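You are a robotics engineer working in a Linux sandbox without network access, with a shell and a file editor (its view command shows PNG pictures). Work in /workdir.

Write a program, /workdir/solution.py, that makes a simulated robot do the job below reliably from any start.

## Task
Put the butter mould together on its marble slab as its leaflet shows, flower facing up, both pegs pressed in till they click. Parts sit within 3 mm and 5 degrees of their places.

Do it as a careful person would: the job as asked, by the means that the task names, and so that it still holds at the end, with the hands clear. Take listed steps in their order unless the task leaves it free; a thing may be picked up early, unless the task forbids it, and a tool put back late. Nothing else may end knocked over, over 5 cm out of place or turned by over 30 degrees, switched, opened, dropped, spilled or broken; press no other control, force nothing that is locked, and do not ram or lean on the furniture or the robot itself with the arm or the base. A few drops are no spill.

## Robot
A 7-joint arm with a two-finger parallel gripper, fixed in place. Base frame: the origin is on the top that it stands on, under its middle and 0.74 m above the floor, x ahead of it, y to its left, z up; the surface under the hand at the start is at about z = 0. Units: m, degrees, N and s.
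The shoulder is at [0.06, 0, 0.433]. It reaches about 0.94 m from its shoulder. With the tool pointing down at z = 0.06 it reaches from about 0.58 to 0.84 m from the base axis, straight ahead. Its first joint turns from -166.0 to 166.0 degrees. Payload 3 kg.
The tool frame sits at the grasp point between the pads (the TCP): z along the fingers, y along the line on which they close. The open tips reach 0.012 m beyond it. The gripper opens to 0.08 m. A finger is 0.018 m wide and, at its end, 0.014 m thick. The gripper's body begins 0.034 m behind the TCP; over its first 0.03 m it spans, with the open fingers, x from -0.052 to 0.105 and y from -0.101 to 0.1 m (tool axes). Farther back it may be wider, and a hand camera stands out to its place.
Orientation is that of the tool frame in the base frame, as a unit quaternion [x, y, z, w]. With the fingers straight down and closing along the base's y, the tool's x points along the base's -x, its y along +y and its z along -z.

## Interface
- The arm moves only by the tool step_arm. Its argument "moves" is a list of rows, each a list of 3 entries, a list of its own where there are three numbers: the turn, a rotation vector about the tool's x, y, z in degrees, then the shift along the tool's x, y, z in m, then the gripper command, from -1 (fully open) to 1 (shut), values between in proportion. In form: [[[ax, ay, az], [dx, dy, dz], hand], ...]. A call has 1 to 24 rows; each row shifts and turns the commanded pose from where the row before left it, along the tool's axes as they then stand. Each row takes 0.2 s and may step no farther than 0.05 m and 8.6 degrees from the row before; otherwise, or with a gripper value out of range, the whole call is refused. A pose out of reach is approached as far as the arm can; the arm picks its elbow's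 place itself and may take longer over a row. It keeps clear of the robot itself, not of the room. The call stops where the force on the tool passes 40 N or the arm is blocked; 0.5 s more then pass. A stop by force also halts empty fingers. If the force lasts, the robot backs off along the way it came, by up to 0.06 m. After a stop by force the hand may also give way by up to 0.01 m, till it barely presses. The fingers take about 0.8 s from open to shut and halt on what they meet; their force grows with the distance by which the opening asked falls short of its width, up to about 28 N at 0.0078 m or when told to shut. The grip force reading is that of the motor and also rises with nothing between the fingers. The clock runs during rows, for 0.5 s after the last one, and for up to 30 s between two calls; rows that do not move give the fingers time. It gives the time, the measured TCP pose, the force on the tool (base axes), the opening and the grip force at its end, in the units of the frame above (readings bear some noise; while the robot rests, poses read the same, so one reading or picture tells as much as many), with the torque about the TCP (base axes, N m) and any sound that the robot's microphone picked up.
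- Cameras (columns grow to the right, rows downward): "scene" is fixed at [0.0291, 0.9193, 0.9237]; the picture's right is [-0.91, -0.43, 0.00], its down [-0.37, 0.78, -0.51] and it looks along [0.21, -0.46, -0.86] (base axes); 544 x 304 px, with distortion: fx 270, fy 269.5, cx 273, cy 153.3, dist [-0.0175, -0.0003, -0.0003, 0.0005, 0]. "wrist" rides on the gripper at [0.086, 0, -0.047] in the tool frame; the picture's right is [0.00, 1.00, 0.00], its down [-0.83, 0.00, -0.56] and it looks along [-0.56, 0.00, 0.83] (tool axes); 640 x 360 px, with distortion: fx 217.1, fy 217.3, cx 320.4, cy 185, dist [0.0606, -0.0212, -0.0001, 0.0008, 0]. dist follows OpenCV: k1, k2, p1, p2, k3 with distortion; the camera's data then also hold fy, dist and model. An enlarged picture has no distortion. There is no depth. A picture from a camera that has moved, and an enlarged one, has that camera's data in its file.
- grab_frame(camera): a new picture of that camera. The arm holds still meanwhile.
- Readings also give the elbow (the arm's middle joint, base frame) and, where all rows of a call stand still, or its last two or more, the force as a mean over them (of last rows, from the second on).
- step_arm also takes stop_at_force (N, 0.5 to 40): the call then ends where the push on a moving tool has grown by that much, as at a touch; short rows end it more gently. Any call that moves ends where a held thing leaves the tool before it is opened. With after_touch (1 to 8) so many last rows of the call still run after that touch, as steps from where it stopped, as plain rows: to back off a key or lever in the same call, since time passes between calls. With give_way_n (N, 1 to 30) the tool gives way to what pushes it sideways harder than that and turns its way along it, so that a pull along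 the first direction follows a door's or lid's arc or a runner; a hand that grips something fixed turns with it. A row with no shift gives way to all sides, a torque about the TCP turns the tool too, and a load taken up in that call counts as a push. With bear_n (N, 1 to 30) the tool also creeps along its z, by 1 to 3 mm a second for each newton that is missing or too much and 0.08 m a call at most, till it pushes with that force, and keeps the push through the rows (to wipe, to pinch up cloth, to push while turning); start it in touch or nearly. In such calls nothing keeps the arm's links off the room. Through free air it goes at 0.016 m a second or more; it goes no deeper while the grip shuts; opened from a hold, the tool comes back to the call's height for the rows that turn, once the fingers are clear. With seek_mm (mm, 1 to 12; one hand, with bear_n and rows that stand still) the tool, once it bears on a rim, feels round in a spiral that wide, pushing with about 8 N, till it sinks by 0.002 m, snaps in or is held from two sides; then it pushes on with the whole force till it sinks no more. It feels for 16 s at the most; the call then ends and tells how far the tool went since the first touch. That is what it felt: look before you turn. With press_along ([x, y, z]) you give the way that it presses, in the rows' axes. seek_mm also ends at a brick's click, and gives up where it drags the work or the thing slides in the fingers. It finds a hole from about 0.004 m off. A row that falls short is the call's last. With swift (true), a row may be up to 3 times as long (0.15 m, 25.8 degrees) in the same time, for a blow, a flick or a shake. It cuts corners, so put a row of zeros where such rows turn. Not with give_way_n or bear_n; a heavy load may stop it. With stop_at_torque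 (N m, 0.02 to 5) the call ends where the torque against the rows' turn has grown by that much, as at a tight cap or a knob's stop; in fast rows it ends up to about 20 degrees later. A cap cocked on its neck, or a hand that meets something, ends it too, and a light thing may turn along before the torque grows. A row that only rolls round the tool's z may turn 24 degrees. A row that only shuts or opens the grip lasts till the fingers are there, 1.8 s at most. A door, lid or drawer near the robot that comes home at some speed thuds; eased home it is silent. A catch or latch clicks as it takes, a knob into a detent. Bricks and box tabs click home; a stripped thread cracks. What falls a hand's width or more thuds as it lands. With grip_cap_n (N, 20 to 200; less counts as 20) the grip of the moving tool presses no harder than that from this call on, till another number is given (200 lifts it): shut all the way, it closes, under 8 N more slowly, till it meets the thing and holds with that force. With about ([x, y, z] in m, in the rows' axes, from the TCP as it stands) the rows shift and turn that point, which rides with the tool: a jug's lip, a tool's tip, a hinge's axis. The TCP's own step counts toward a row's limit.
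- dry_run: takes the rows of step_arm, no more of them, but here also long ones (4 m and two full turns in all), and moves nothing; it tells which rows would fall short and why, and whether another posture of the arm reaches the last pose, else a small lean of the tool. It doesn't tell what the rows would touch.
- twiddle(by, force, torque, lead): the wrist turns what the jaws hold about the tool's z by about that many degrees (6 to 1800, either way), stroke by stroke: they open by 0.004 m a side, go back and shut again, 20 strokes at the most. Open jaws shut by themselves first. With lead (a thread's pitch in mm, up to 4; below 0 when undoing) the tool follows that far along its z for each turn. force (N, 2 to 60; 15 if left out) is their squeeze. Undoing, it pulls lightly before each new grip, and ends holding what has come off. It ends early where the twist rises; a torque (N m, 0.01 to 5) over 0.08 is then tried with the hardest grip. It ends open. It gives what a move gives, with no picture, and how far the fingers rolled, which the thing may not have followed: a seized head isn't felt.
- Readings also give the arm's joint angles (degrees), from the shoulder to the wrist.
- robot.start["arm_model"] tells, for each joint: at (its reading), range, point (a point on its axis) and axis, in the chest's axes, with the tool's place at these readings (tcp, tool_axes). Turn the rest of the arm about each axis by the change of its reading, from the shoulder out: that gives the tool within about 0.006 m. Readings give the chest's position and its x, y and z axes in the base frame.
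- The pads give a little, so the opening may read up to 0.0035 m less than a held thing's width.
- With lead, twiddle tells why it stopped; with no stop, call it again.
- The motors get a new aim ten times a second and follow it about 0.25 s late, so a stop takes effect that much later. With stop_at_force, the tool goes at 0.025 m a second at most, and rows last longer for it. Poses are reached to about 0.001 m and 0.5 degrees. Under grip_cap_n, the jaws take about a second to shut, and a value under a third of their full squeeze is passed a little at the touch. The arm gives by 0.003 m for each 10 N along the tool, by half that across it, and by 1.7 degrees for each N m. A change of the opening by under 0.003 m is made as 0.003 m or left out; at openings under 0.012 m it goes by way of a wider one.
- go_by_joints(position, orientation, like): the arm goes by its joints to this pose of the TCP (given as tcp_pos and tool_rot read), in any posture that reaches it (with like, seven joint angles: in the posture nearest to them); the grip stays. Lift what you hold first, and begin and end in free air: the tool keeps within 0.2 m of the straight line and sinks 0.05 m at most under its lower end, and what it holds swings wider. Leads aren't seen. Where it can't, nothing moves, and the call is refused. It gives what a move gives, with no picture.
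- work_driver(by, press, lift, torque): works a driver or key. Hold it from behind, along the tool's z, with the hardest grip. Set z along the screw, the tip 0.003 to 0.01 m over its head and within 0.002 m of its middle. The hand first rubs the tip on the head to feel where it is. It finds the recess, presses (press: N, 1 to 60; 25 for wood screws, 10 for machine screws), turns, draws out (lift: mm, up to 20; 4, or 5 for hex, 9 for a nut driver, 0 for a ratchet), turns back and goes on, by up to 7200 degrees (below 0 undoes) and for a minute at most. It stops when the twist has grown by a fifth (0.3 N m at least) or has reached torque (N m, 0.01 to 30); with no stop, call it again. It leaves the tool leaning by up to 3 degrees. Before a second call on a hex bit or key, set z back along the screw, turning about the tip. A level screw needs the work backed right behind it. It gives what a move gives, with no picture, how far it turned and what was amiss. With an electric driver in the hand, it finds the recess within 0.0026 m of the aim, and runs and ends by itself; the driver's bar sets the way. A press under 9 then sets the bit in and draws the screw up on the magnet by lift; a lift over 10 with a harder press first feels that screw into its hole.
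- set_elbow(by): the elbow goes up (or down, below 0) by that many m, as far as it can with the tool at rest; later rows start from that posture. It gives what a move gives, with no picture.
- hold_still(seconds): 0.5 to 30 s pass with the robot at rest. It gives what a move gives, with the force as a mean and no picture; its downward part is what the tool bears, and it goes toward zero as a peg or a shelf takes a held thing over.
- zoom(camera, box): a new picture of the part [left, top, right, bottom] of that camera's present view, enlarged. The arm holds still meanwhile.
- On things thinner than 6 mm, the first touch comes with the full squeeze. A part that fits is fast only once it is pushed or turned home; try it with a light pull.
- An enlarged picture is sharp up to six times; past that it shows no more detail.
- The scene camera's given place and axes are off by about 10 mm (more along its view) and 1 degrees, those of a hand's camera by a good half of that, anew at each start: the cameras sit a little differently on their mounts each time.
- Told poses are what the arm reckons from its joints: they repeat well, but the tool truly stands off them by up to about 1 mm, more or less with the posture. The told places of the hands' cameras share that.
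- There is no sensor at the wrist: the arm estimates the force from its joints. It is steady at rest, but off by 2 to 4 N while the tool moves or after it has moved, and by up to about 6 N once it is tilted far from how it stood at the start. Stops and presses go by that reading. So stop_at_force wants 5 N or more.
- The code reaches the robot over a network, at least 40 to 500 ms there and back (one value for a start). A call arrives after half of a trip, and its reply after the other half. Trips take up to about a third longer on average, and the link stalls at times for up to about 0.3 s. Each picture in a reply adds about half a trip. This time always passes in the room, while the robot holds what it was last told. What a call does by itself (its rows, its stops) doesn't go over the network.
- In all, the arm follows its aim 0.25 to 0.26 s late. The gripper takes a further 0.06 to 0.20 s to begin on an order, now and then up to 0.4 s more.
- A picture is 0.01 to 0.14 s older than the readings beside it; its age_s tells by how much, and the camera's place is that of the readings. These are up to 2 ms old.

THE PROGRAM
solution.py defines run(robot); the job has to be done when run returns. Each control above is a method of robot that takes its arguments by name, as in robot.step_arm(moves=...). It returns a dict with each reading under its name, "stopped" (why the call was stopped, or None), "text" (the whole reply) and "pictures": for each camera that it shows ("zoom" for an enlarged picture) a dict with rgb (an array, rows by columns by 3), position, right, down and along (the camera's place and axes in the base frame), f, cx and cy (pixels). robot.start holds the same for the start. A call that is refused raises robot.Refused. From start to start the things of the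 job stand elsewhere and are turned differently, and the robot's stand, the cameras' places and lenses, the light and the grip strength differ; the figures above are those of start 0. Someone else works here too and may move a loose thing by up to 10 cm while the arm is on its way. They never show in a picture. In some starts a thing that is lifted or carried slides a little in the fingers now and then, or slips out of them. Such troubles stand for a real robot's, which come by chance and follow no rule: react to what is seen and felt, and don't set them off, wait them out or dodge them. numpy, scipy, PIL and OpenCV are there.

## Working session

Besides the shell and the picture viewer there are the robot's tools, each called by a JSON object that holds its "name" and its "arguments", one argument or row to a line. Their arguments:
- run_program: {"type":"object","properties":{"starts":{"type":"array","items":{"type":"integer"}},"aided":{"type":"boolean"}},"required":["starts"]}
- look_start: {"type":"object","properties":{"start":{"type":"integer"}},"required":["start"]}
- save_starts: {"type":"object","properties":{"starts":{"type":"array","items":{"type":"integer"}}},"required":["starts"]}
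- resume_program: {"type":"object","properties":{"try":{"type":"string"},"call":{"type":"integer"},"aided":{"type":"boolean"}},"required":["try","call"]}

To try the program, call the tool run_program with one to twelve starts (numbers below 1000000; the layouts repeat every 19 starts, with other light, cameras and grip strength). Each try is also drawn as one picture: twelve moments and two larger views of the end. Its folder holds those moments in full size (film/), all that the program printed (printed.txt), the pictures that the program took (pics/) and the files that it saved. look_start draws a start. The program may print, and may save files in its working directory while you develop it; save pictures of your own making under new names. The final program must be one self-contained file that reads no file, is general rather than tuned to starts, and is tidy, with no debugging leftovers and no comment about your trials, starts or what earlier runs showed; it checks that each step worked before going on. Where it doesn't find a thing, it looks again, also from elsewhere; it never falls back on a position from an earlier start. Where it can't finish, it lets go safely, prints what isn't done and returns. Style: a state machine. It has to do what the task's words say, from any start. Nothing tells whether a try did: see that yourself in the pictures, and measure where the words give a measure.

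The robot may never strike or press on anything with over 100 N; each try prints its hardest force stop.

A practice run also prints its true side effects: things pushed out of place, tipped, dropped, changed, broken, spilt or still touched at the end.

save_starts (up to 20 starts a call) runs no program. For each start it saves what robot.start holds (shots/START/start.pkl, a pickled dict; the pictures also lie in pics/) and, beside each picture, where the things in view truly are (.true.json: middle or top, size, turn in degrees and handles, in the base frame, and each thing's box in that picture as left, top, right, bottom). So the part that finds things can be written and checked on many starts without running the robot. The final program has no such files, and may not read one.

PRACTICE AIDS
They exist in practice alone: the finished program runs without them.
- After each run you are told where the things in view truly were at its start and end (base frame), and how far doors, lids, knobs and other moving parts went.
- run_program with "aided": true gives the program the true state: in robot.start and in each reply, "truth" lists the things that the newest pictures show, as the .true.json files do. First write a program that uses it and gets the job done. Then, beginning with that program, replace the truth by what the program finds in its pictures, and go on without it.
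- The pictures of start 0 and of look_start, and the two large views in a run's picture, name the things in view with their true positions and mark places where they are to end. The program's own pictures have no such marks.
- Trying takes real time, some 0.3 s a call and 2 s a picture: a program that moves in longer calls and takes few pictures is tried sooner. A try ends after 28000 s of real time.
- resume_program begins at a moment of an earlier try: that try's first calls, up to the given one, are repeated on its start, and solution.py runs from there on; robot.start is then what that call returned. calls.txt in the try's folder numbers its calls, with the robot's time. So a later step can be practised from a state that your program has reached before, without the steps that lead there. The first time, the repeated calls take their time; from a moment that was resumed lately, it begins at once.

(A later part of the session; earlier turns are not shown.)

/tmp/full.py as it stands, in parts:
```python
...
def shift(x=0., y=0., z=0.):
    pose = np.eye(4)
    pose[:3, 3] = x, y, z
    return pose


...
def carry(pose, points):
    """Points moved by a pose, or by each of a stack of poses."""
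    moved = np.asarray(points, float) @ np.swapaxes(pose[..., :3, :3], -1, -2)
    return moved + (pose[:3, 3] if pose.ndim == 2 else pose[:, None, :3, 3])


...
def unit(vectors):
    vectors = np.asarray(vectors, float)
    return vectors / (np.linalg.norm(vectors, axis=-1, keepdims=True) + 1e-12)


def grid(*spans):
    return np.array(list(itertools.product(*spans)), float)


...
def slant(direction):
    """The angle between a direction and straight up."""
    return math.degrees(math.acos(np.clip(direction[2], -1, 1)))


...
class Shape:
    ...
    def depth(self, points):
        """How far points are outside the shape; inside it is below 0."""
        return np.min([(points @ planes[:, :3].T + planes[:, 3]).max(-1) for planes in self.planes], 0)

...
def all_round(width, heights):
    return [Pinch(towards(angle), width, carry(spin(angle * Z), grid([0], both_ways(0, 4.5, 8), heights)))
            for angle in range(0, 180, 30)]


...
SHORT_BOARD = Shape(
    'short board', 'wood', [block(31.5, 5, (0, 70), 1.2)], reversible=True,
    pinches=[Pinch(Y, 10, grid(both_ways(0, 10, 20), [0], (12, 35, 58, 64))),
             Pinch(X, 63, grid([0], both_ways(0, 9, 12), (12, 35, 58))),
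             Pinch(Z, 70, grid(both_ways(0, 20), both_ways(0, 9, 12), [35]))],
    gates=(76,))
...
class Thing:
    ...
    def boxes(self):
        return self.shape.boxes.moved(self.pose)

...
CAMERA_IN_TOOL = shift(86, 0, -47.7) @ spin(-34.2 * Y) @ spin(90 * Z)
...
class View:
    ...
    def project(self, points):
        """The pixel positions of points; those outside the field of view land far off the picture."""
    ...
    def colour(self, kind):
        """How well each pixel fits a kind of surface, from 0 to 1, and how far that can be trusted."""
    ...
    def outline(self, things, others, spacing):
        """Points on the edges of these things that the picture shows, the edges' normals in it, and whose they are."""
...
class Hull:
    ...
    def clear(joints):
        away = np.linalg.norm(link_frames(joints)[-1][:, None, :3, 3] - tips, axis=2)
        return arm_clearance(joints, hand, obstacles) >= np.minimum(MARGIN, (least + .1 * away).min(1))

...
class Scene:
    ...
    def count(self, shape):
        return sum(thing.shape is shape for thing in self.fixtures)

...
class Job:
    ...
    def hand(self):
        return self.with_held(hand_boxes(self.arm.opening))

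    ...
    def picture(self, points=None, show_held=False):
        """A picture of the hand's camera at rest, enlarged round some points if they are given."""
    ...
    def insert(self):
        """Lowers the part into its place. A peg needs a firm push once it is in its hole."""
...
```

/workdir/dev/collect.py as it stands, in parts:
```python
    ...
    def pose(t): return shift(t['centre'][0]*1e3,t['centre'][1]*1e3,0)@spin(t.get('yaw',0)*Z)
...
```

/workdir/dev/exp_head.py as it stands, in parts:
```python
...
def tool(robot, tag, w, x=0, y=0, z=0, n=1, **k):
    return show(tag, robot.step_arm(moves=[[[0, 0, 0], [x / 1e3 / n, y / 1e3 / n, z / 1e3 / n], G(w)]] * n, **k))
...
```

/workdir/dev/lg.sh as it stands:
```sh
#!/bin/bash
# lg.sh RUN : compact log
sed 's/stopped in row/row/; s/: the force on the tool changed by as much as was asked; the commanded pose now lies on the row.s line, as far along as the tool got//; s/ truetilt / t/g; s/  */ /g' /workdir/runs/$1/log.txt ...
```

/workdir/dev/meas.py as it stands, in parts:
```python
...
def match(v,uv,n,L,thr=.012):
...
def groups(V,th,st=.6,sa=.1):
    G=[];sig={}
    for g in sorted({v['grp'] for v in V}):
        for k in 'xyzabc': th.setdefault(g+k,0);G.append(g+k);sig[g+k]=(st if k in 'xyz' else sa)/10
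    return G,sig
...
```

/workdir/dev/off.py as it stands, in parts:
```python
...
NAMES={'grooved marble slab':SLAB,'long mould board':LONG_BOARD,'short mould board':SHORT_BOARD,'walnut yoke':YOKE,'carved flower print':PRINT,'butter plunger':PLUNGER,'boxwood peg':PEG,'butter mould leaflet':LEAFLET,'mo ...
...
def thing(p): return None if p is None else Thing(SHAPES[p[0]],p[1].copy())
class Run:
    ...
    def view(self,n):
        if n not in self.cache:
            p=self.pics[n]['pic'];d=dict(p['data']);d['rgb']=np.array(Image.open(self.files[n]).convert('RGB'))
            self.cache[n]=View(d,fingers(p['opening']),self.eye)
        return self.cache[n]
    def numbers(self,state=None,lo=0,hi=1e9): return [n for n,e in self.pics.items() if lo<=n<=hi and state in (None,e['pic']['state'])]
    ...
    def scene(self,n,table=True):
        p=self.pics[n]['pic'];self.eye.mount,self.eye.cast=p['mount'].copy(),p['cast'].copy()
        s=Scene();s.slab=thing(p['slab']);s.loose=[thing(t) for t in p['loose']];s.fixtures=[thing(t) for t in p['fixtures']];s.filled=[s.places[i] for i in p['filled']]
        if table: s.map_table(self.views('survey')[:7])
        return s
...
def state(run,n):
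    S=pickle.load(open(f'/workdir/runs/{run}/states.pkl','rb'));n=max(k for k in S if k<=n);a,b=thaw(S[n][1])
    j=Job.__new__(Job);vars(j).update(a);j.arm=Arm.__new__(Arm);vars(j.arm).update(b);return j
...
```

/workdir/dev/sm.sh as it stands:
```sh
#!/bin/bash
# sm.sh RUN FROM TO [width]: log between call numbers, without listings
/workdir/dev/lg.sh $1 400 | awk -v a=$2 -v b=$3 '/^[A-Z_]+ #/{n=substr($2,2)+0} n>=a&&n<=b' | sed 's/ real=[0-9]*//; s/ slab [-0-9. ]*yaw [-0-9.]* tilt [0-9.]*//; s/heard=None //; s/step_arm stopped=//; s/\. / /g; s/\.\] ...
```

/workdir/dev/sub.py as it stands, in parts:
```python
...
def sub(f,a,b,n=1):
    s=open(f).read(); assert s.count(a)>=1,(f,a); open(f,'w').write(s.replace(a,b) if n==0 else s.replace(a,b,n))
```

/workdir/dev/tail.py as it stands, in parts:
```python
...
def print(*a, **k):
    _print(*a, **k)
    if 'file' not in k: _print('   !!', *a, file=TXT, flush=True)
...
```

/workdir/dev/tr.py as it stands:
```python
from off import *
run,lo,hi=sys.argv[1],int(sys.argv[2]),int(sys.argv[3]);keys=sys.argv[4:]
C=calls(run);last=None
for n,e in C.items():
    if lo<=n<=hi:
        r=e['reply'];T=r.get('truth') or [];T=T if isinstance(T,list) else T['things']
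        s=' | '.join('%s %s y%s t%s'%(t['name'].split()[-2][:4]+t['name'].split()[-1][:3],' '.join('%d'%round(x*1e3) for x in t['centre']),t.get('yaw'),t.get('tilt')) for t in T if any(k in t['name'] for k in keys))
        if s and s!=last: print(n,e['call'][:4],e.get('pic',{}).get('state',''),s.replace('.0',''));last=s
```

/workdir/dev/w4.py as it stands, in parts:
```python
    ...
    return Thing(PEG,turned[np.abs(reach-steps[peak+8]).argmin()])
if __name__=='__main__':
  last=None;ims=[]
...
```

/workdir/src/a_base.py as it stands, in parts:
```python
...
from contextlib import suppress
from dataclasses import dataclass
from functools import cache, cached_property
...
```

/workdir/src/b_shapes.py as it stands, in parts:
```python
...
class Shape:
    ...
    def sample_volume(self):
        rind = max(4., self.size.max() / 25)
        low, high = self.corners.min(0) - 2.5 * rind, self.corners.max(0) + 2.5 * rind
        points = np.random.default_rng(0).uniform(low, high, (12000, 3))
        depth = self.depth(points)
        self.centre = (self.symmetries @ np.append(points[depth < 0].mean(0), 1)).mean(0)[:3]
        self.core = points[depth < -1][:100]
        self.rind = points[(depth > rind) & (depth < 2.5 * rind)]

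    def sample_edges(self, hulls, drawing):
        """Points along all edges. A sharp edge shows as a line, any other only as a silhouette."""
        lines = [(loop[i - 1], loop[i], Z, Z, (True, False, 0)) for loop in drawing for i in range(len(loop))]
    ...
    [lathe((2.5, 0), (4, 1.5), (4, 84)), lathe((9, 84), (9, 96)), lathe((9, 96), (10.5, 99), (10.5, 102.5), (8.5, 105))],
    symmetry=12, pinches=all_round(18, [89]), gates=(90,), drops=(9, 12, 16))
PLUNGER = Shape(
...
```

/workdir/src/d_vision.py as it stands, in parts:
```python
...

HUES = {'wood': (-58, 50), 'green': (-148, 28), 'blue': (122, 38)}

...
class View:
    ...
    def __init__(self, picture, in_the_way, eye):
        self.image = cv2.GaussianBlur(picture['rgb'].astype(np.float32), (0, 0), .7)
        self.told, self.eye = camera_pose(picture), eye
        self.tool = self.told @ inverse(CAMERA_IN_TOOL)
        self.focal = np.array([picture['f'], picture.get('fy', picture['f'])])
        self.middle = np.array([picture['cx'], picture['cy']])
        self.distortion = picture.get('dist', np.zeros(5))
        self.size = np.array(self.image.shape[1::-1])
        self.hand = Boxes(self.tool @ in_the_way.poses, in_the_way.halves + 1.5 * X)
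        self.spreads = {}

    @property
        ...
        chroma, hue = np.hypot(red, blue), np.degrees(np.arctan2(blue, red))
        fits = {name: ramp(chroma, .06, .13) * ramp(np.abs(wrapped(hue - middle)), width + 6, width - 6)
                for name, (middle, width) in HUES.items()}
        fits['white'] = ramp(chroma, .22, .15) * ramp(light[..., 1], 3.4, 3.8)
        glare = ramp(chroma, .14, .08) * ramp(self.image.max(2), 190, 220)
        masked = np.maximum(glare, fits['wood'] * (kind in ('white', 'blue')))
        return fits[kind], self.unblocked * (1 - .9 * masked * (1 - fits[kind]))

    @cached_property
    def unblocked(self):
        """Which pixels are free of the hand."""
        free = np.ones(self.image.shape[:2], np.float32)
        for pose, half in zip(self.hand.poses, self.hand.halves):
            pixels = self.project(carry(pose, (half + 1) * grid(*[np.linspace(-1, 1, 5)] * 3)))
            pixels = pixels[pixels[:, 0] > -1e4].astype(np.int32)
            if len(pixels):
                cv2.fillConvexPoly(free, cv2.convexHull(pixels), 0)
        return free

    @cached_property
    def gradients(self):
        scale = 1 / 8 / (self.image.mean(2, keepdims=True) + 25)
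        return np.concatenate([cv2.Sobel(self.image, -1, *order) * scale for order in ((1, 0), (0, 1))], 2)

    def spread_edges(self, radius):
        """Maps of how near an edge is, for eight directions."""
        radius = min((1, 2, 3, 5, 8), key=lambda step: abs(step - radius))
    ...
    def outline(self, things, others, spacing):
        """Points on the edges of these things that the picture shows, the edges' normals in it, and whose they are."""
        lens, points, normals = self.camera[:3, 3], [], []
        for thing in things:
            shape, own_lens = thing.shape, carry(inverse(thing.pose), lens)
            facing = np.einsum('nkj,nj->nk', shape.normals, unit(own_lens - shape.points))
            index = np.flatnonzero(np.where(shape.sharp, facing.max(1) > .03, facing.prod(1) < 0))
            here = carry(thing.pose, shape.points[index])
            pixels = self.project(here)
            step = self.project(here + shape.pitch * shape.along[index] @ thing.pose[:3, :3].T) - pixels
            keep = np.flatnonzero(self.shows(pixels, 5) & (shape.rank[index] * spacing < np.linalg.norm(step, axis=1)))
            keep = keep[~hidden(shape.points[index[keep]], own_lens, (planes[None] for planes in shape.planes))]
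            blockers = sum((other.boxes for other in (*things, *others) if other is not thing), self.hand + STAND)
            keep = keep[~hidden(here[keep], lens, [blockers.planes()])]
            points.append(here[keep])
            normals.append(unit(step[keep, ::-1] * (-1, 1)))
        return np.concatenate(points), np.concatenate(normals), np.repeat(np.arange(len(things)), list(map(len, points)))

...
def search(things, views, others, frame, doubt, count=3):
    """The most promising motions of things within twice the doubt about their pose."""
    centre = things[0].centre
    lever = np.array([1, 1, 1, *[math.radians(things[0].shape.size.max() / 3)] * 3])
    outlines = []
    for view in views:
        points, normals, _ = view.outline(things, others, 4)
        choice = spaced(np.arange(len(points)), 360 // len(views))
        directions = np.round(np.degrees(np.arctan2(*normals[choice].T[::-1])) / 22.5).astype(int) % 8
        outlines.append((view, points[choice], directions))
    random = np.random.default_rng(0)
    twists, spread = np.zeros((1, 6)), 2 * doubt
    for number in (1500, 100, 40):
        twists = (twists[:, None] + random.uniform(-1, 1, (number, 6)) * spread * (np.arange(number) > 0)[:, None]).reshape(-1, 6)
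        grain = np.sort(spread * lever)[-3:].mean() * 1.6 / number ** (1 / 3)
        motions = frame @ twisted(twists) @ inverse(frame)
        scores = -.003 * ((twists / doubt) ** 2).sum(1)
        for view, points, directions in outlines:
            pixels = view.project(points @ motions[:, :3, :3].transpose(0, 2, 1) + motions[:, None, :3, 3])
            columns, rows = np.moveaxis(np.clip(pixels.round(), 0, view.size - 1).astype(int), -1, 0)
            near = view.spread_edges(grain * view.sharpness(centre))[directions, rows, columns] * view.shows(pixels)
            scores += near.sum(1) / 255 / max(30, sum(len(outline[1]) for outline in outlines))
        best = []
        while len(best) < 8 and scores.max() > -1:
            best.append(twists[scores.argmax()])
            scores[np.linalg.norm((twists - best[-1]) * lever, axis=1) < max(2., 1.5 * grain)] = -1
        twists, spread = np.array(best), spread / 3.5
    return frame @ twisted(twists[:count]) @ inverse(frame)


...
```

View /tmp/a.png

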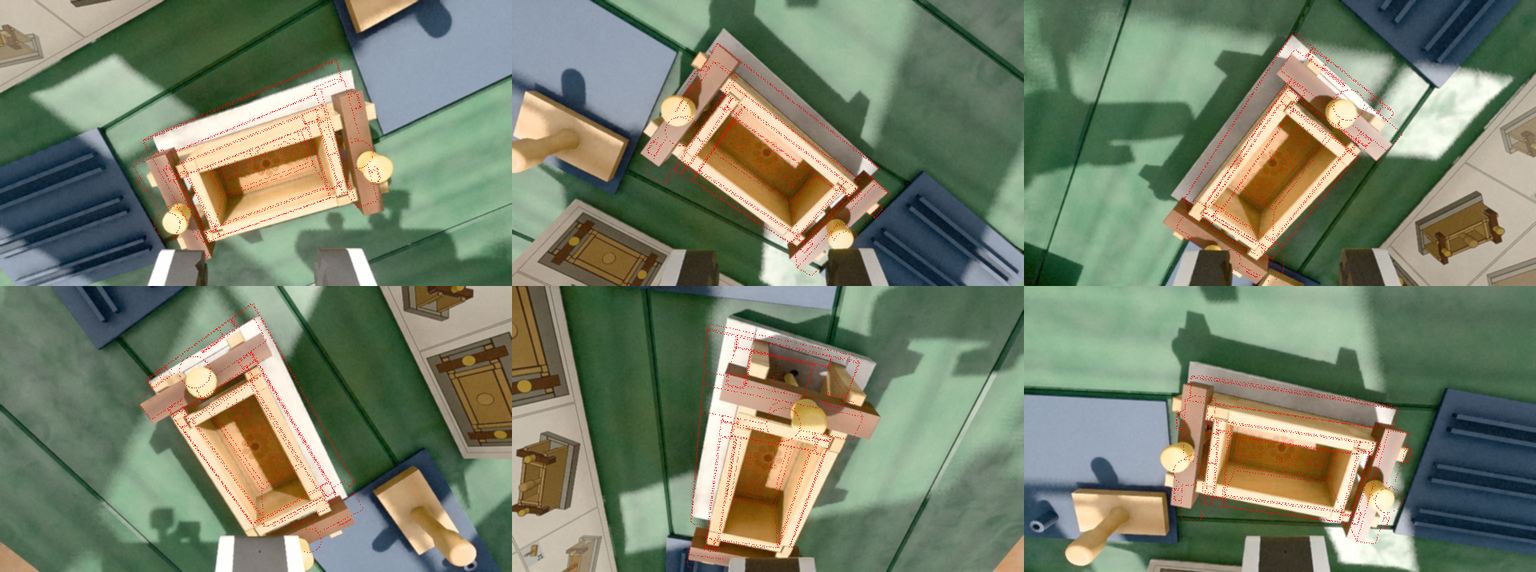

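```bash
cd /workdir; cat > dev/z6.py <<'E'
import re,glob,sys,numpy as np
rows=[]
for d in sorted(sum((glob.glob('/workdir/runs/%s_*'%b) for b in sys.argv[1:]),[])):
    st=None
    for l in open(d+'/log.txt'):
        m=re.match(r'([A-Z_]+) #(\d+)',l)
        if m: st,n=m.groups()
        m=re.match(r'\s+check (\D+) \[(.*)\] (\S+) (\S+) (\S+) (\S+) ?(\w*)',l)
        if m:
            p,o,a,s,e,i,r=m.groups();rows.append((d.split('/')[-1],n,st,p,np.linalg.norm(np.array(o.split(),float)),float(a),float(s),float(e),float(i),r))
print(len(rows))
for r in rows:
    if r[6]<.6 or r[8]<3 or r[9]: print('%s %s %s %s %.1f %.1f sup %.2f ev %.0f inplace %.0f %s'%r)
E
python dev/z6.py 026 027 028 | grep -v "028_start61 [3-9]"
```

```text
Traceback (most recent call last):
  File "/workdir/dev/z6.py", line 5, in <module>
    for l in open(d+'/log.txt'):
             ~~~~^^^^^^^^^^^^^^
FileNotFoundError: [Errno 2] No such file or directory: '/workdir/runs/027_start41/log.txt'
```

```bash
cd /workdir; python dev/z6.py 026 028 | grep -v "028_start61 [3-9]"
```

```text
410
028_start41 170 VERIFY short board 0.0 0.0 sup 0.00 ev 0 inplace 0 
028_start41 192 VERIFY short board 0.6 6.9 sup 0.44 ev 2 inplace 0 
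028_start41 214 VERIFY yoke 0.0 0.0 sup 0.00 ev 0 inplace 0 
028_start41 214 VERIFY short board 0.5 7.0 sup 0.38 ev 2 inplace 0 
028_start57 184 VERIFY short board 0.0 0.0 sup 0.00 ev 0 inplace 0 
028_start57 204 VERIFY short board 0.5 6.9 sup 0.46 ev 2 inplace 0 
028_start57 227 VERIFY yoke 0.0 0.0 sup 0.00 ev 0 inplace 0 
028_start57 227 VERIFY short board 0.3 7.0 sup 0.31 ev 1 inplace 0 
028_start57 279 INSPECT peg 7.0 1.4 sup 0.74 ev 24 inplace -3 
028_start57 298 INSPECT peg 9.2 3.5 sup 0.82 ev 39 inplace -8 ASTRAY
028_start57 492 INSPECT yoke 4.8 4.6 sup 0.50 ev 15 inplace -32 
028_start57 632 INSPECT yoke 7.4 5.7 sup 0.66 ev 57 inplace -19 ASTRAY
028_start59 222 VERIFY short board 0.0 0.0 sup 0.00 ev 0 inplace 0 
028_start59 243 VERIFY short board 0.5 7.0 sup 0.37 ev 1 inplace 0 
028_start59 342 VERIFY yoke 0.0 0.0 sup 0.00 ev 0 inplace 0 
028_start59 342 VERIFY short board 0.0 0.0 sup 0.00 ev 0 inplace 0 
028_start61 167 VERIFY short board 0.0 0.0 sup 0.00 ev 0 inplace 0 
028_start61 189 VERIFY short board 0.4 7.1 sup 0.41 ev 2 inplace 0 
028_start61 212 VERIFY yoke 1.0 0.5 sup 0.58 ev 4 inplace 4 
028_start61 239 INSPECT peg 1.5 0.6 sup 0.50 ev 6 inplace -1 
028_start61 263 INSPECT peg 2.4 0.3 sup 0.50 ev 7 inplace -13 
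028_start61 286 INSPECT peg 0.8 0.8 sup 0.45 ev 2 inplace -9 
028_start63 218 VERIFY short board 0.0 0.0 sup 0.00 ev 0 inplace 0 
028_start63 239 VERIFY short board 0.3 7.0 sup 0.38 ev 1 inplace 0 
028_start63 259 VERIFY yoke 0.0 0.0 sup 0.00 ev 0 inplace 0 
028_start63 259 VERIFY short board 0.5 7.0 sup 0.38 ev 2 inplace 0 
028_start65 190 VERIFY short board 0.0 0.0 sup 0.00 ev 0 inplace 0 
028_start65 216 VERIFY short board 0.8 7.0 sup 0.38 ev 2 inplace 0 
028_start65 238 VERIFY yoke 0.4 0.2 sup 0.29 ev 1 inplace 1 
028_start65 238 VERIFY short board 0.3 7.0 sup 0.53 ev 4 inplace 0 
028_start67 199 VERIFY short board 0.0 0.0 sup 0.00 ev 0 inplace 0 
028_start67 220 VERIFY short board 0.0 0.0 sup 0.00 ev 0 inplace 0 
028_start67 241 VERIFY yoke 0.0 0.0 sup 0.00 ev 0 inplace 0 
028_start67 241 VERIFY short board 0.7 6.9 sup 0.38 ev 2 inplace 0 
028_start68 164 VERIFY short board 0.0 0.0 sup 0.00 ev 0 inplace 0 
028_start68 186 VERIFY short board 0.4 7.0 sup 0.33 ev 1 inplace 0 
028_start68 208 VERIFY yoke 0.0 0.0 sup 0.00 ev 0 inplace 0 
028_start68 208 VERIFY short board 0.6 7.0 sup 0.44 ev 2 inplace 0 
028_start71 166 VERIFY short board 0.0 0.0 sup 0.00 ev 0 inplace 0 
028_start71 188 VERIFY short board 0.5 6.9 sup 0.36 ev 1 inplace 0 
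028_start71 212 VERIFY yoke 0.0 0.0 sup 0.00 ev 0 inplace 0 
028_start71 212 VERIFY short board 0.0 0.0 sup 0.00 ev 0 inplace 0 
028_start73 166 VERIFY short board 0.0 0.0 sup 0.00 ev 0 inplace 0 
028_start73 191 VERIFY short board 0.0 0.0 sup 0.00 ev 0 inplace 0 
028_start73 307 VERIFY yoke 0.0 0.0 sup 0.00 ev 0 inplace 0 
028_start73 307 VERIFY short board 0.3 7.1 sup 0.16 ev 0 inplace 0 
028_start74 324 VERIFY short board 0.5 7.0 sup 0.17 ev 1 inplace 0 
028_start74 346 VERIFY short board 0.3 7.2 sup 0.50 ev 3 inplace 0 
028_start74 366 VERIFY yoke 0.0 0.0 sup 0.00 ev 0 inplace 0 
028_start74 366 VERIFY short board 0.3 7.1 sup 0.10 ev 0 inplace 0 
```

```bash
cd /workdir; dev/sm.sh 028_start57 632 900 190 | grep -v 'check\| sup \|^ plunger\| row ' | head -70; cd dev; python tr.py 028_start57 630 900 peg | cut -c1-150 | head -20
```

```text
INSPECT #632 t=1025
 !! inspect: a yoke is not in its place
 plan peg cost 0.5 hold [-1.3 -0.1 88.5] tilt 0 w 18 drop 0.0 rest 371.3 126.4 6.2 yaw -134.9 tilt 1.5 q [ 77 6 -3 144 1 29 56] [ 22 24 1 163 1 -9 -174]
PUT_DOWN #644 t=1045
SEARCH #647 t=1049
 yoke 246.6 393.6 122.6 yaw -4.2 tilt 178.5 [err [ 0.2 -1.3 11.6] -0 t2]
 peg 371.4 126.8 32.1 yaw -135.2 tilt 1.3 [err [62.1 -4.1 69.6] 0 t86]
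 plan yoke cost 9.0 hold [44 0 14] tilt 41 w 18 drop 0.0 rest -17.7 648.4 53.8 yaw -174.7 tilt 90.0 q [ 45 35 4 124 37 55 -158] [110 57 -4 86 -52 63 -42]
APPROACH #654 t=1059
 !! approach: the yoke is not where it was
SEARCH #658 t=1074
 yoke 245.2 373.9 104.8 yaw 175.7 tilt 94.8 [err [ 0.2 -7.2 6.6] -0 t2]
 peg 440.8 445.0 6.7 yaw -0.6 tilt 0.9 [err [ 170.9 -106.9 -9.8] 0 t0]
 plan yoke cost 9.2 hold [24 8 20] tilt 59 w 16 drop 0.0 rest -17.7 648.4 53.8 yaw -174.7 tilt 90.0 q [ 79 33 6 136 -83 63 -18] [ 95 51 0 116 -0 -17 0]
APPROACH #664 t=1085
 yoke 242.3 373.6 105.2 yaw 175.9 tilt 95.0 [err [-2.7 -7.5 7 ] -0 t2]
 width 17.9 q [ 78 33 8 136 -83 64 -18]
PUT_DOWN #676 t=1111
 plan yoke cost 5.6 hold [44 0 31] tilt 60 w 18 drop 5.5 seat q [ 76 61 6 81 55 73 -140] [ 84 26 -8 142 -69 29 -28]
APPROACH #679 t=1117
 !! approach: the yoke is not where it was
SEARCH #684 t=1124
 yoke -1.3 671.0 54.1 yaw 81.6 tilt 89.8 [err [ 0.2 -1 0.2] -13 t90]
 peg 4.9 658.9 7.0 yaw -0.5 tilt 1.7 [err [-265.3 107.9 -9.6] 0 t0]
 plan yoke cost 6.0 hold [30 0 33] tilt 30 w 18 drop 5.5 seat q [ 94 50 0 117 -1 -17 0] [ 96 34 -7 135 -73 59 -14]
APPROACH #691 t=1135
 yoke -0.7 671.2 54.1 yaw -91.9 tilt 90.1 [err [ 0.6 -0.8 0.1] -7 t90]
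 width 17.4 q [ 94 50 2 117 3 -17 -4]
ALIGN #701 t=1157
INSERT #709 t=1165
 ends [ 0.6 -0.2 0.3] q [ 93 34 -5 135 -73 60 -14]
 plan peg cost 2.4 hold [ 0 0 89] tilt 2 w 18 drop 9 seat q [ 94 50 1 96 -3 36 -52] [ 65 24 -0 148 -1 9 -44]
APPROACH #713 t=1173
 !! approach: the peg is not where it was
SEARCH #716 t=1179
SEARCH #722 t=1188
 peg 270.4 417.1 99.3 yaw 167.7 tilt 93.0 [err [ 10.5 -83.3 27.5] 0 t0]
 plan peg cost 6.7 hold [ 4 6.9 89 ] tilt 24 w 18 drop 9 seat q [ 64 44 2 103 -2 57 -14] [ 39 33 4 146 112 67 -180]
APPROACH #744 t=1227
 peg 271.2 417.6 101.4 yaw 167.6 tilt 93.8 [err [ 11 -82.7 28.9] 0 t0]
 !! grip: the fingers did not close squarely on the peg
SEARCH #753 t=1250
 peg 52.1 530.4 19.5 yaw 4.8 tilt 93.3 [err [-211.8 -76 -52.5] 0 t0]
MAKE_ROOM #759 t=1259
 plan plunger cost 0.2 hold [ 0 0 80] tilt 0 w 26 drop 0.0 rest -40.0 470.0 0.0 yaw 102.0 tilt 0.0 q [ 95 33 -0 138 0 9 90] [102 34 -0 136 0 10 90]
APPROACH #759 t=1259
 width 24.6 q [ 94 33 0 138 -0 9 90]
PUT_DOWN #769 t=1300
 plan peg cost 8.7 hold [-6.9 4 89 ] tilt 18 w 18 drop 9 seat q [ 112 48 -10 141 23 -20 -188] [ 32 39 7 144 107 76 -184]
APPROACH #772 t=1306
 #775 posture off [ 114.2 22.8 -13.5 151.4 18.4 -3.8 -119.9] [ 112.9 22.7 -13.8 151.8 11.4 -4.3 -114.5]
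 #776 go_by_joints REFUSED it found no way there; nothing moved [ 113 23 -14 152 11 -4 -114] [ 123 33 -17 151 28 -13 -190]
 !! approach: the peg is not where it was
SEARCH #779 t=1326
SEARCH #786 t=1336
 peg 445.7 484.6 7.4 yaw 0.1 tilt 1.3 [err [179.9 -68.4 -9.1] 0 t0]
WIND_UP #808 t=1380
 !! not done: a peg is not in its place
 !! not done: a plunger is not in its place
cost {'step_arm': [250, 2988, 884], 'go_by_joints': [166, 1543, 496], 'grab_frame': [113, 410, 0], 'zoom': [243, 1305, 0], 'dry_run': [35, 57, 0]}
630 zoom align boxwpeg 269 552 69 y-159 t0 | boxwpeg 242 391 163 y5 t1
631 step  boxwpeg 269 552 69 y-159 t0 | boxwpeg 243 391 163 y5 t1
632 step  boxwpeg 269 552 69 y-159 t0 | boxwpeg 244 390 169 y5 t0
633 step  boxwpeg 269 552 69 y-159 t0 | boxwpeg 243 390 184 y5 t0
634 go_b  boxwpeg 269 552 69 y-159 t0 | boxwpeg 255 441 214 y-42 t14
635 zoom inspect boxwpeg 269 552 69 y-159 t0 | boxwpeg 255 441 214 y-43 t14
636 go_b  boxwpeg 269 552 69 y-159 t0 | boxwpeg 234 489 214 y-173 t14
637 zoom inspect boxwpeg 269 552 69 y-159 t0 | boxwpeg 233 489 214 y-173 t14
638 go_b  boxwpeg 269 552 69 y-159 t0 | boxwpeg 188 450 201 y-117 t2
640 go_b  boxwpeg 269 552 69 y-159 t0 | boxwpeg 320 307 158 y-36 t2
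641 go_b  boxwpeg 269 552 69 y-159 t0 | boxwpeg 359 133 126 y45 t2
642 go_b  boxwpeg 269 552 69 y-159 t0 | boxwpeg 370 130 119 y60 t1
643 step  boxwpeg 269 552 69 y-159 t0 | boxwpeg 370 130 89 y60 t1
645 step  boxwpeg 269 552 69 y-159 t0 | boxwpeg 371 130 85 y60 t1
646 step  boxwpeg 269 552 69 y-159 t0 | boxwpeg 309 132 15 y88 t86
751 step  boxwpeg 265 554 69 y-158 t1 | boxwpeg 309 132 15 y88 t86
752 step  boxwpeg 265 554 69 y-158 t0 | boxwpeg 309 132 15 y88 t86
```

```bash
cd /workdir; cp -r src bak/src_032pre; cat > dev/cases.py <<'E'
from off import *
import re
def searches(batches,only_after_trouble=True):
    out=[]
    for d in sorted(sum((glob.glob('/workdir/runs/%s_*'%b) for b in batches),[])):
        name=d.split('/')[-1]
        if not os.path.exists(d+'/states.pkl') or not os.path.isdir(d.replace('/runs/','/data/')): continue
        trouble=False;L=[]
        for l in open(d+'/log.txt'):
            m=re.match(r'([A-Z_]+) #(\d+)',l)
            if m: L.append([m.group(1),int(m.group(2)),trouble])
            if '!!' in l: trouble=True
        for a,b in zip(L,L[1:]):
            if a[0]=='SEARCH' and b[1]>a[1] and a[2]==only_after_trouble: out.append((name,a[1],b[1]))
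    return out
RUNS={}
def load(name,lo,hi):
    if name not in RUNS: RUNS.clear();RUNS[name]=Run(name)
    R=RUNS[name];j=state(name,lo);R.eye.mount,R.eye.cast=j.eye.mount,j.eye.cast
    ns=[n for n in R.numbers('search',lo+1,hi) if R.pics[n]['call']=='zoom']
    if not ns: return None
    V=[R.view(n) for n in ns]
    for t in j.scene.loose+j.scene.fixtures+j.scene.places+[j.scene.slab]: vars(t).setdefault('slack',False)
    spot=(V[0].tool@CAMERA_IN_TOOL@shift(z=360))[:3,3]
    T={}
    C=[e for e in R.log if lo-3<=e['n']<=hi]
    for e in C[::-1]:
        t=e['reply'].get('truth') or [];t=t if isinstance(t,list) else t['things']
        if t: T=t;break
    return j,V,spot,[t for t in T if NAMES.get(t['name']) is not None and NAMES[t['name']].pinches]
def middle(t): return carry(t.pose,(t.shape.corners.max(0)+t.shape.corners.min(0))/2)
def error(thing,T):
    c=[t for t in T if NAMES[t['name']] is thing.shape]
    if not c: return 999,0
    t=min(c,key=lambda t:np.linalg.norm(np.array(t['centre'])*1e3-middle(thing)))
    a=slant(thing.pose[:3,2]);tt=t.get('tilt') or 0
    return np.linalg.norm(np.array(t['centre'])*1e3-middle(thing)),min(abs(a-tt),abs(180-a-tt) if thing.shape is SHORT_BOARD else 999)
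if __name__=='__main__':
    for c in searches(['024','025','026','028']):
        r=load(*c)
        if r:
            j,V,spot,T=r
            near=[t for t in T if np.linalg.norm((np.array(t['centre'])*1e3-spot)[:2])<170 and (t.get('tilt') or 0)>5]
            print(c,len(V),spot.round(),[(t['name'].split()[-2:],t['tilt'],round(t['centre'][2]*1e3)) for t in near])
E
cd dev; ls ../data | tr '\n' ' '; python cases.py
```

```text
024_start0 024_start11 024_start13 024_start15 024_start16 024_start18 024_start2 024_start3 024_start4 024_start5 024_start8 024_start9 025_start1 025_start12 025_start13 025_start15 025_start17 025_start18 025_start20 025_start22 025_start26 025_start37 025_start5 025_start9 026_start15 026_start20 026_start26 026_start39 026_start41 026_start43 026_start45 026_start47 026_start50 026_start51 026_start53 026_start56 028_start39 028_start41 028_start57 028_start59 028_start61 028_start63 028_start65 028_start67 028_start68 028_start71 028_start73 028_start74 ('024_start0', 153, 159) 3 [250. 679.  40.] [(['mould', 'board'], 90, 23)]
('024_start13', 55, 62) 3 [ 162. -300.   40.] [(['flower', 'print'], 19, 23)]
('024_start13', 62, 69) 3 [ 138. -282.   40.] [(['flower', 'print'], 19, 23)]
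('024_start13', 75, 83) 3 [ 138. -283.   40.] [(['flower', 'print'], 19, 23)]
('024_start13', 88, 97) 3 [ 137. -281.   40.] [(['flower', 'print'], 19, 23)]
('024_start13', 97, 103) 3 [ 138. -282.   41.] [(['flower', 'print'], 19, 23)]
('024_start13', 103, 109) 3 [ 138. -282.   40.] [(['flower', 'print'], 19, 23)]
('024_start13', 109, 115) 3 [ 137. -282.   40.] [(['flower', 'print'], 19, 23)]
('024_start18', 402, 411) 3 [281. -48.  40.] []
('024_start18', 411, 434) 3 [279. -49.  40.] []
('024_start18', 434, 441) 3 [ 189. -270.   40.] []
('024_start18', 441, 449) 3 [303. -62.  40.] []
('024_start18', 449, 472) 3 [278. -49.  40.] []
('024_start18', 472, 479) 3 [ 188. -269.   41.] []
('024_start18', 479, 487) 3 [340. 370.  40.] []
('024_start18', 487, 493) 2 [759.  70.  40.] []
('024_start4', 52, 61) 3 [ 131. -220.   40.] []
('024_start4', 103, 109) 3 [526.  88.  40.] []
('024_start4', 181, 187) 3 [521. 169.  40.] []
('024_start5', 64, 73) 3 [259. -23.  40.] []
('024_start5', 73, 80) 3 [288. -23.  41.] []
('024_start5', 80, 87) 3 [288. -22.  40.] []
('024_start5', 87, 95) 3 [289. -24.  40.] []
('024_start5', 95, 103) 3 [288. -22.  41.] []
('024_start5', 103, 111) 3 [288. -23.  40.] []
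('024_start8', 75, 81) 3 [282. 649.  40.] []
('024_start9', 177, 184) 3 [ 303. -123.   40.] [(['walnut', 'yoke'], 9, 91)]
('024_start9', 191, 197) 3 [281. -93.  40.] [(['walnut', 'yoke'], 10, 91)]
('024_start9', 197, 220) 3 [ 242. -319.   40.] []
('024_start9', 303, 310) 3 [ 326. -177.   41.] [(['walnut', 'yoke'], 143, 44)]
('024_start9', 310, 318) 3 [286. -75.  41.] []
('025_start15', 60, 69) 3 [ 302. -143.   40.] []
('025_start15', 111, 117) 3 [535.  34.  40.] []
('025_start15', 124, 131) 3 [546.  45.  40.] []
('025_start15', 297, 305) 3 [ 291. -132.   40.] [(['walnut', 'yoke'], 9, 92), (['mould', 'board'], 8, 55), (['walnut', 'yoke'], 9, 92)]
('025_start15', 305, 312) 3 [ 240. -152.   41.] [(['walnut', 'yoke'], 9, 92), (['mould', 'board'], 8, 55), (['walnut', 'yoke'], 9, 92)]
('025_start15', 312, 334) 3 [ 249. -280.   40.] [(['mould', 'board'], 8, 55), (['walnut', 'yoke'], 9, 92)]
('025_start15', 352, 360) 3 [ 264. -198.   40.] [(['walnut', 'yoke'], 9, 92), (['mould', 'board'], 8, 55), (['walnut', 'yoke'], 9, 92)]
('025_start18', 243, 252) 3 [  47. -271.   40.] []
('025_start22', 93, 99) 3 [541. 100.  40.] []
('025_start26', 51, 60) 3 [259. -56.  40.] []
('025_start37', 94, 100) 3 [449. 104.  39.] []
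('025_start37', 241, 247) 3 [359. 390.  40.] []
('025_start5', 182, 190) 3 [ 278. -120.   40.] []
('025_start9', 88, 94) 3 [497.  83.  41.] []
('026_start39', 120, 126) 3 [302. 396.  40.] []
('026_start39', 154, 160) 3 [242. 412.  40.] []
('026_start39', 258, 267) 3 [ 218. -161.   40.] []
('026_start39', 282, 289) 2 [-100.  -90.   40.] []
('026_start39', 289, 298) 3 [ -9. 460.  40.] []
('026_start39', 298, 304) 3 [479. 590.  40.] []
('026_start39', 309, 318) 3 [231.  64.  40.] []
('026_start39', 406, 415) 3 [ -0. 470.  40.] []
('026_start39', 415, 424) 3 [-101.  -99.   40.] []
('026_start39', 424, 431) 2 [480. 580.  41.] []
('026_start39', 433, 436) 1 [577. 607.  40.] []
('026_start39', 439, 446) 3 [589. 566.  41.] []
('026_start45', 271, 277) 3 [424.  27.  40.] [(['butter', 'plunger'], 12, 50)]
('026_start51', 112, 118) 3 [492.  53.  40.] []
('026_start53', 100, 106) 3 [502.  83.  40.] []
('026_start53', 109, 115) 3 [501.  85.  40.] []
('026_start56', 165, 171) 3 [439. 182.  40.] []
('026_start56', 223, 230) 3 [   3. -311.   40.] []
('028_start39', 89, 97) 3 [273. -83.  40.] []
('028_start39', 206, 212) 3 [207. 439.  40.] [(['mould', 'board'], 114, 18)]
('028_start39', 227, 234) 3 [389.   2.  40.] []
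('028_start39', 278, 285) 3 [389.  -0.  40.] []
('028_start57', 304, 310) 3 [253. 395.  40.] []
('028_start57', 314, 320) 3 [439. 427.  40.] []
('028_start57', 338, 344) 3 [377. 257.  41.] []
('028_start57', 647, 654) 3 [253. 470.  41.] []
('028_start57', 658, 664) 3 [245. 393.  41.] []
('028_start57', 684, 691) 3 [ -1. 651.  40.] [(['walnut', 'yoke'], 90, 54)]
('028_start57', 716, 722) 3 [  3. 660.  40.] []
('028_start57', 722, 744) 3 [249. 609.  40.] []
('028_start57', 753, 759) 3 [283. 489.  40.] []
('028_start57', 779, 786) 3 [ 54. 458.  40.] []
('028_start57', 786, 808) 3 [250. 609.  40.] []
('028_start59', 252, 261) 3 [269. 131.  40.] [(['walnut', 'yoke'], 90, 17)]
('028_start59', 261, 284) 3 [309. 610.  40.] []
('028_start59', 284, 291) 3 [340. 281.  40.] [(['walnut', 'yoke'], 90, 17)]
('028_start65', 97, 103) 3 [341. 646.  40.] []
('028_start65', 106, 112) 3 [341. 646.  39.] []
('028_start65', 145, 151) 3 [259. 636.  39.] []
('028_start73', 200, 207) 3 [ 115. -283.   40.] [(['walnut', 'yoke'], 90, 17)]
('028_start73', 212, 219) 3 [  92. -305.   40.] [(['walnut', 'yoke'], 90, 17)]
('028_start73', 262, 268) 3 [443. 211.  40.] [(['walnut', 'yoke'], 164, 28)]
('028_start74', 94, 100) 3 [297. 734.  40.] []
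('028_start74', 182, 189) 3 [336. 748.  40.] [(['mould', 'board'], 90, 23)]
('028_start74', 234, 241) 3 [177. 534.  40.] [(['mould', 'board'], 90, 5)]
('028_start74', 250, 256) 3 [132. 593.  40.] [(['mould', 'board'], 90, 5)]
```

```bash
cd /workdir; cat dev/sub.py; cat > /tmp/e1.py <<'E'
import sys; sys.path.insert(0,'/workdir/dev')
from sub import sub
sub('b_shapes','''        self.rind = points[(depth > rind) & (depth < 2.5 * rind)]
''','''        self.rind = points[(depth > rind) & (depth < 2.5 * rind)]
        self.skin = points[np.abs(depth + .7) < .7][:150]
        self.outwards = unit(np.transpose([self.depth(self.skin + .1 * axis) - self.depth(self.skin) for axis in (X, Y, Z)]))
''')
sub('b_shapes','all_round(18, [89]), gates=(90,), drops=(9, 12, 16))','all_round(18, [87]), gates=(90,), drops=(11, 14, 17))')
sub('d_vision','''        self.spreads = {}
''','''        self.spreads, self.taken = {}, np.zeros((8, *self.size[::-1]), bool)
''')
sub('d_vision','''    @cached_property
    def unblocked(self):
        """Which pixels are free of the hand."""
        free = np.ones(self.image.shape[:2], np.float32)
        for pose, half in zip(self.hand.poses, self.hand.halves):
            pixels = self.project(carry(pose, (half + 1) * grid(*[np.linspace(-1, 1, 5)] * 3)))
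            pixels = pixels[pixels[:, 0] > -1e4].astype(np.int32)
            if len(pixels):
                cv2.fillConvexPoly(free, cv2.convexHull(pixels), 0)
        return free
''','''    def clear_of(self, boxes):
        """Which pixels show none of these boxes."""
        free = np.ones(self.image.shape[:2], np.float32)
        for pose, half in zip(boxes.poses, boxes.halves):
            pixels = self.project(carry(pose, (half + 1) * grid(*[np.linspace(-1, 1, 5)] * 3)))
            pixels = pixels[pixels[:, 0] > -1e4].astype(np.int32)
            if len(pixels):
                cv2.fillConvexPoly(free, cv2.convexHull(pixels), 0)
        return free

    @cached_property
    def unblocked(self):
        return self.clear_of(self.hand)

    def stray_wood(self, known):
        """For each pixel, 1 for wood that is none of the known things, -1 where there is no wood, 0 where it is open."""
        fits, trust = self.colour('wood')
        covering = (thing.boxes for thing in known if thing.shape.pinches or thing.shape is LEAFLET)
        return trust * (fits * self.clear_of(sum(covering, STAND)) + (fits - 1) * self.clear_of(STAND))

    def beyond(self, known):
        """The same picture, but edges that these things account for no longer count."""
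        view = copy(self)
        points, normals, _ = self.outline(known, [], 1)
        marks = np.zeros(self.taken.shape, np.uint8)
        for turn in (-1, 0, 1):
            marks[(octants(normals) + turn) % 8, *self.project(points).round().astype(int).T[::-1]] = 1
        view.taken = np.array([cv2.dilate(layer, np.ones((5, 5))) for layer in marks], bool)
        return view
''')
sub('d_vision','''            points.append(here[keep])
            normals.append(unit(step[keep, ::-1] * (-1, 1)))
''','''            across = unit(step[:, ::-1] * (-1, 1))
            keep = keep[~self.taken[octants(across[keep]), *pixels[keep].round().astype(int).T[::-1]]]
            points.append(here[keep])
            normals.append(across[keep])
''')
sub('d_vision','''        directions = np.round(np.degrees(np.arctan2(*normals[choice].T[::-1])) / 22.5).astype(int) % 8
        outlines.append((view, points[choice], directions))
''','''        outlines.append((view, points[choice], octants(normals[choice])))
''')
sub('d_vision','''HUES = {''','''def octants(normals):
    """Which of eight directions the edges with these normals have in a picture."""
    return np.round(np.degrees(np.arctan2(normals[:, 1], normals[:, 0])) / 22.5).astype(int) % 8


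HUES = {''')
sub('a_base','from dataclasses import','from copy import copy\nfrom dataclasses import')
E
python /tmp/e1.py; python --version; grep -n "sys.version\|python" runs/028_start39/calls.txt | head -2
```

```text
import os; os.chdir('/workdir')
def sub(f,a,b,n=1):
    s=open(f).read(); assert s.count(a)>=1,(f,a); open(f,'w').write(s.replace(a,b) if n==0 else s.replace(a,b,n))
Python 3.13.15Traceback (most recent call last):
  File "/tmp/e1.py", line 3, in <module>
    sub('b_shapes','''        self.rind = points[(depth > rind) & (depth < 2.5 * rind)]
    ~~~^^^^^^^^^^^^^^^^^^^^^^^^^^^^^^^^^^^^^^^^^^^^^^^^^^^^^^^^^^^^^^^^^^^^^^^^^^^^^^^^
    ''','''        self.rind = points[(depth > rind) & (depth < 2.5 * rind)]
    ^^^^^^^^^^^^^^^^^^^^^^^^^^^^^^^^^^^^^^^^^^^^^^^^^^^^^^^^^^^^^^^^^^^^^^^^
            self.skin = points[np.abs(depth + .7) < .7][:150]
            ^^^^^^^^^^^^^^^^^^^^^^^^^^^^^^^^^^^^^^^^^^^^^^^^^
            self.outwards = unit(np.transpose([self.depth(self.skin + .1 * axis) - self.depth(self.skin) for axis in (X, Y, Z)]))
            ^^^^^^^^^^^^^^^^^^^^^^^^^^^^^^^^^^^^^^^^^^^^^^^^^^^^^^^^^^^^^^^^^^^^^^^^^^^^^^^^^^^^^^^^^^^^^^^^^^^^^^^^^^^^^^^^^^^^^
    ''')
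    ^^^^
  File "/workdir/dev/sub.py", line 3, in sub
    s=open(f).read(); assert s.count(a)>=1,(f,a); open(f,'w').write(s.replace(a,b) if n==0 else s.replace(a,b,n))
      ~~~~^^^
FileNotFoundError: [Errno 2] No such file or directory: 'b_shapes'
```

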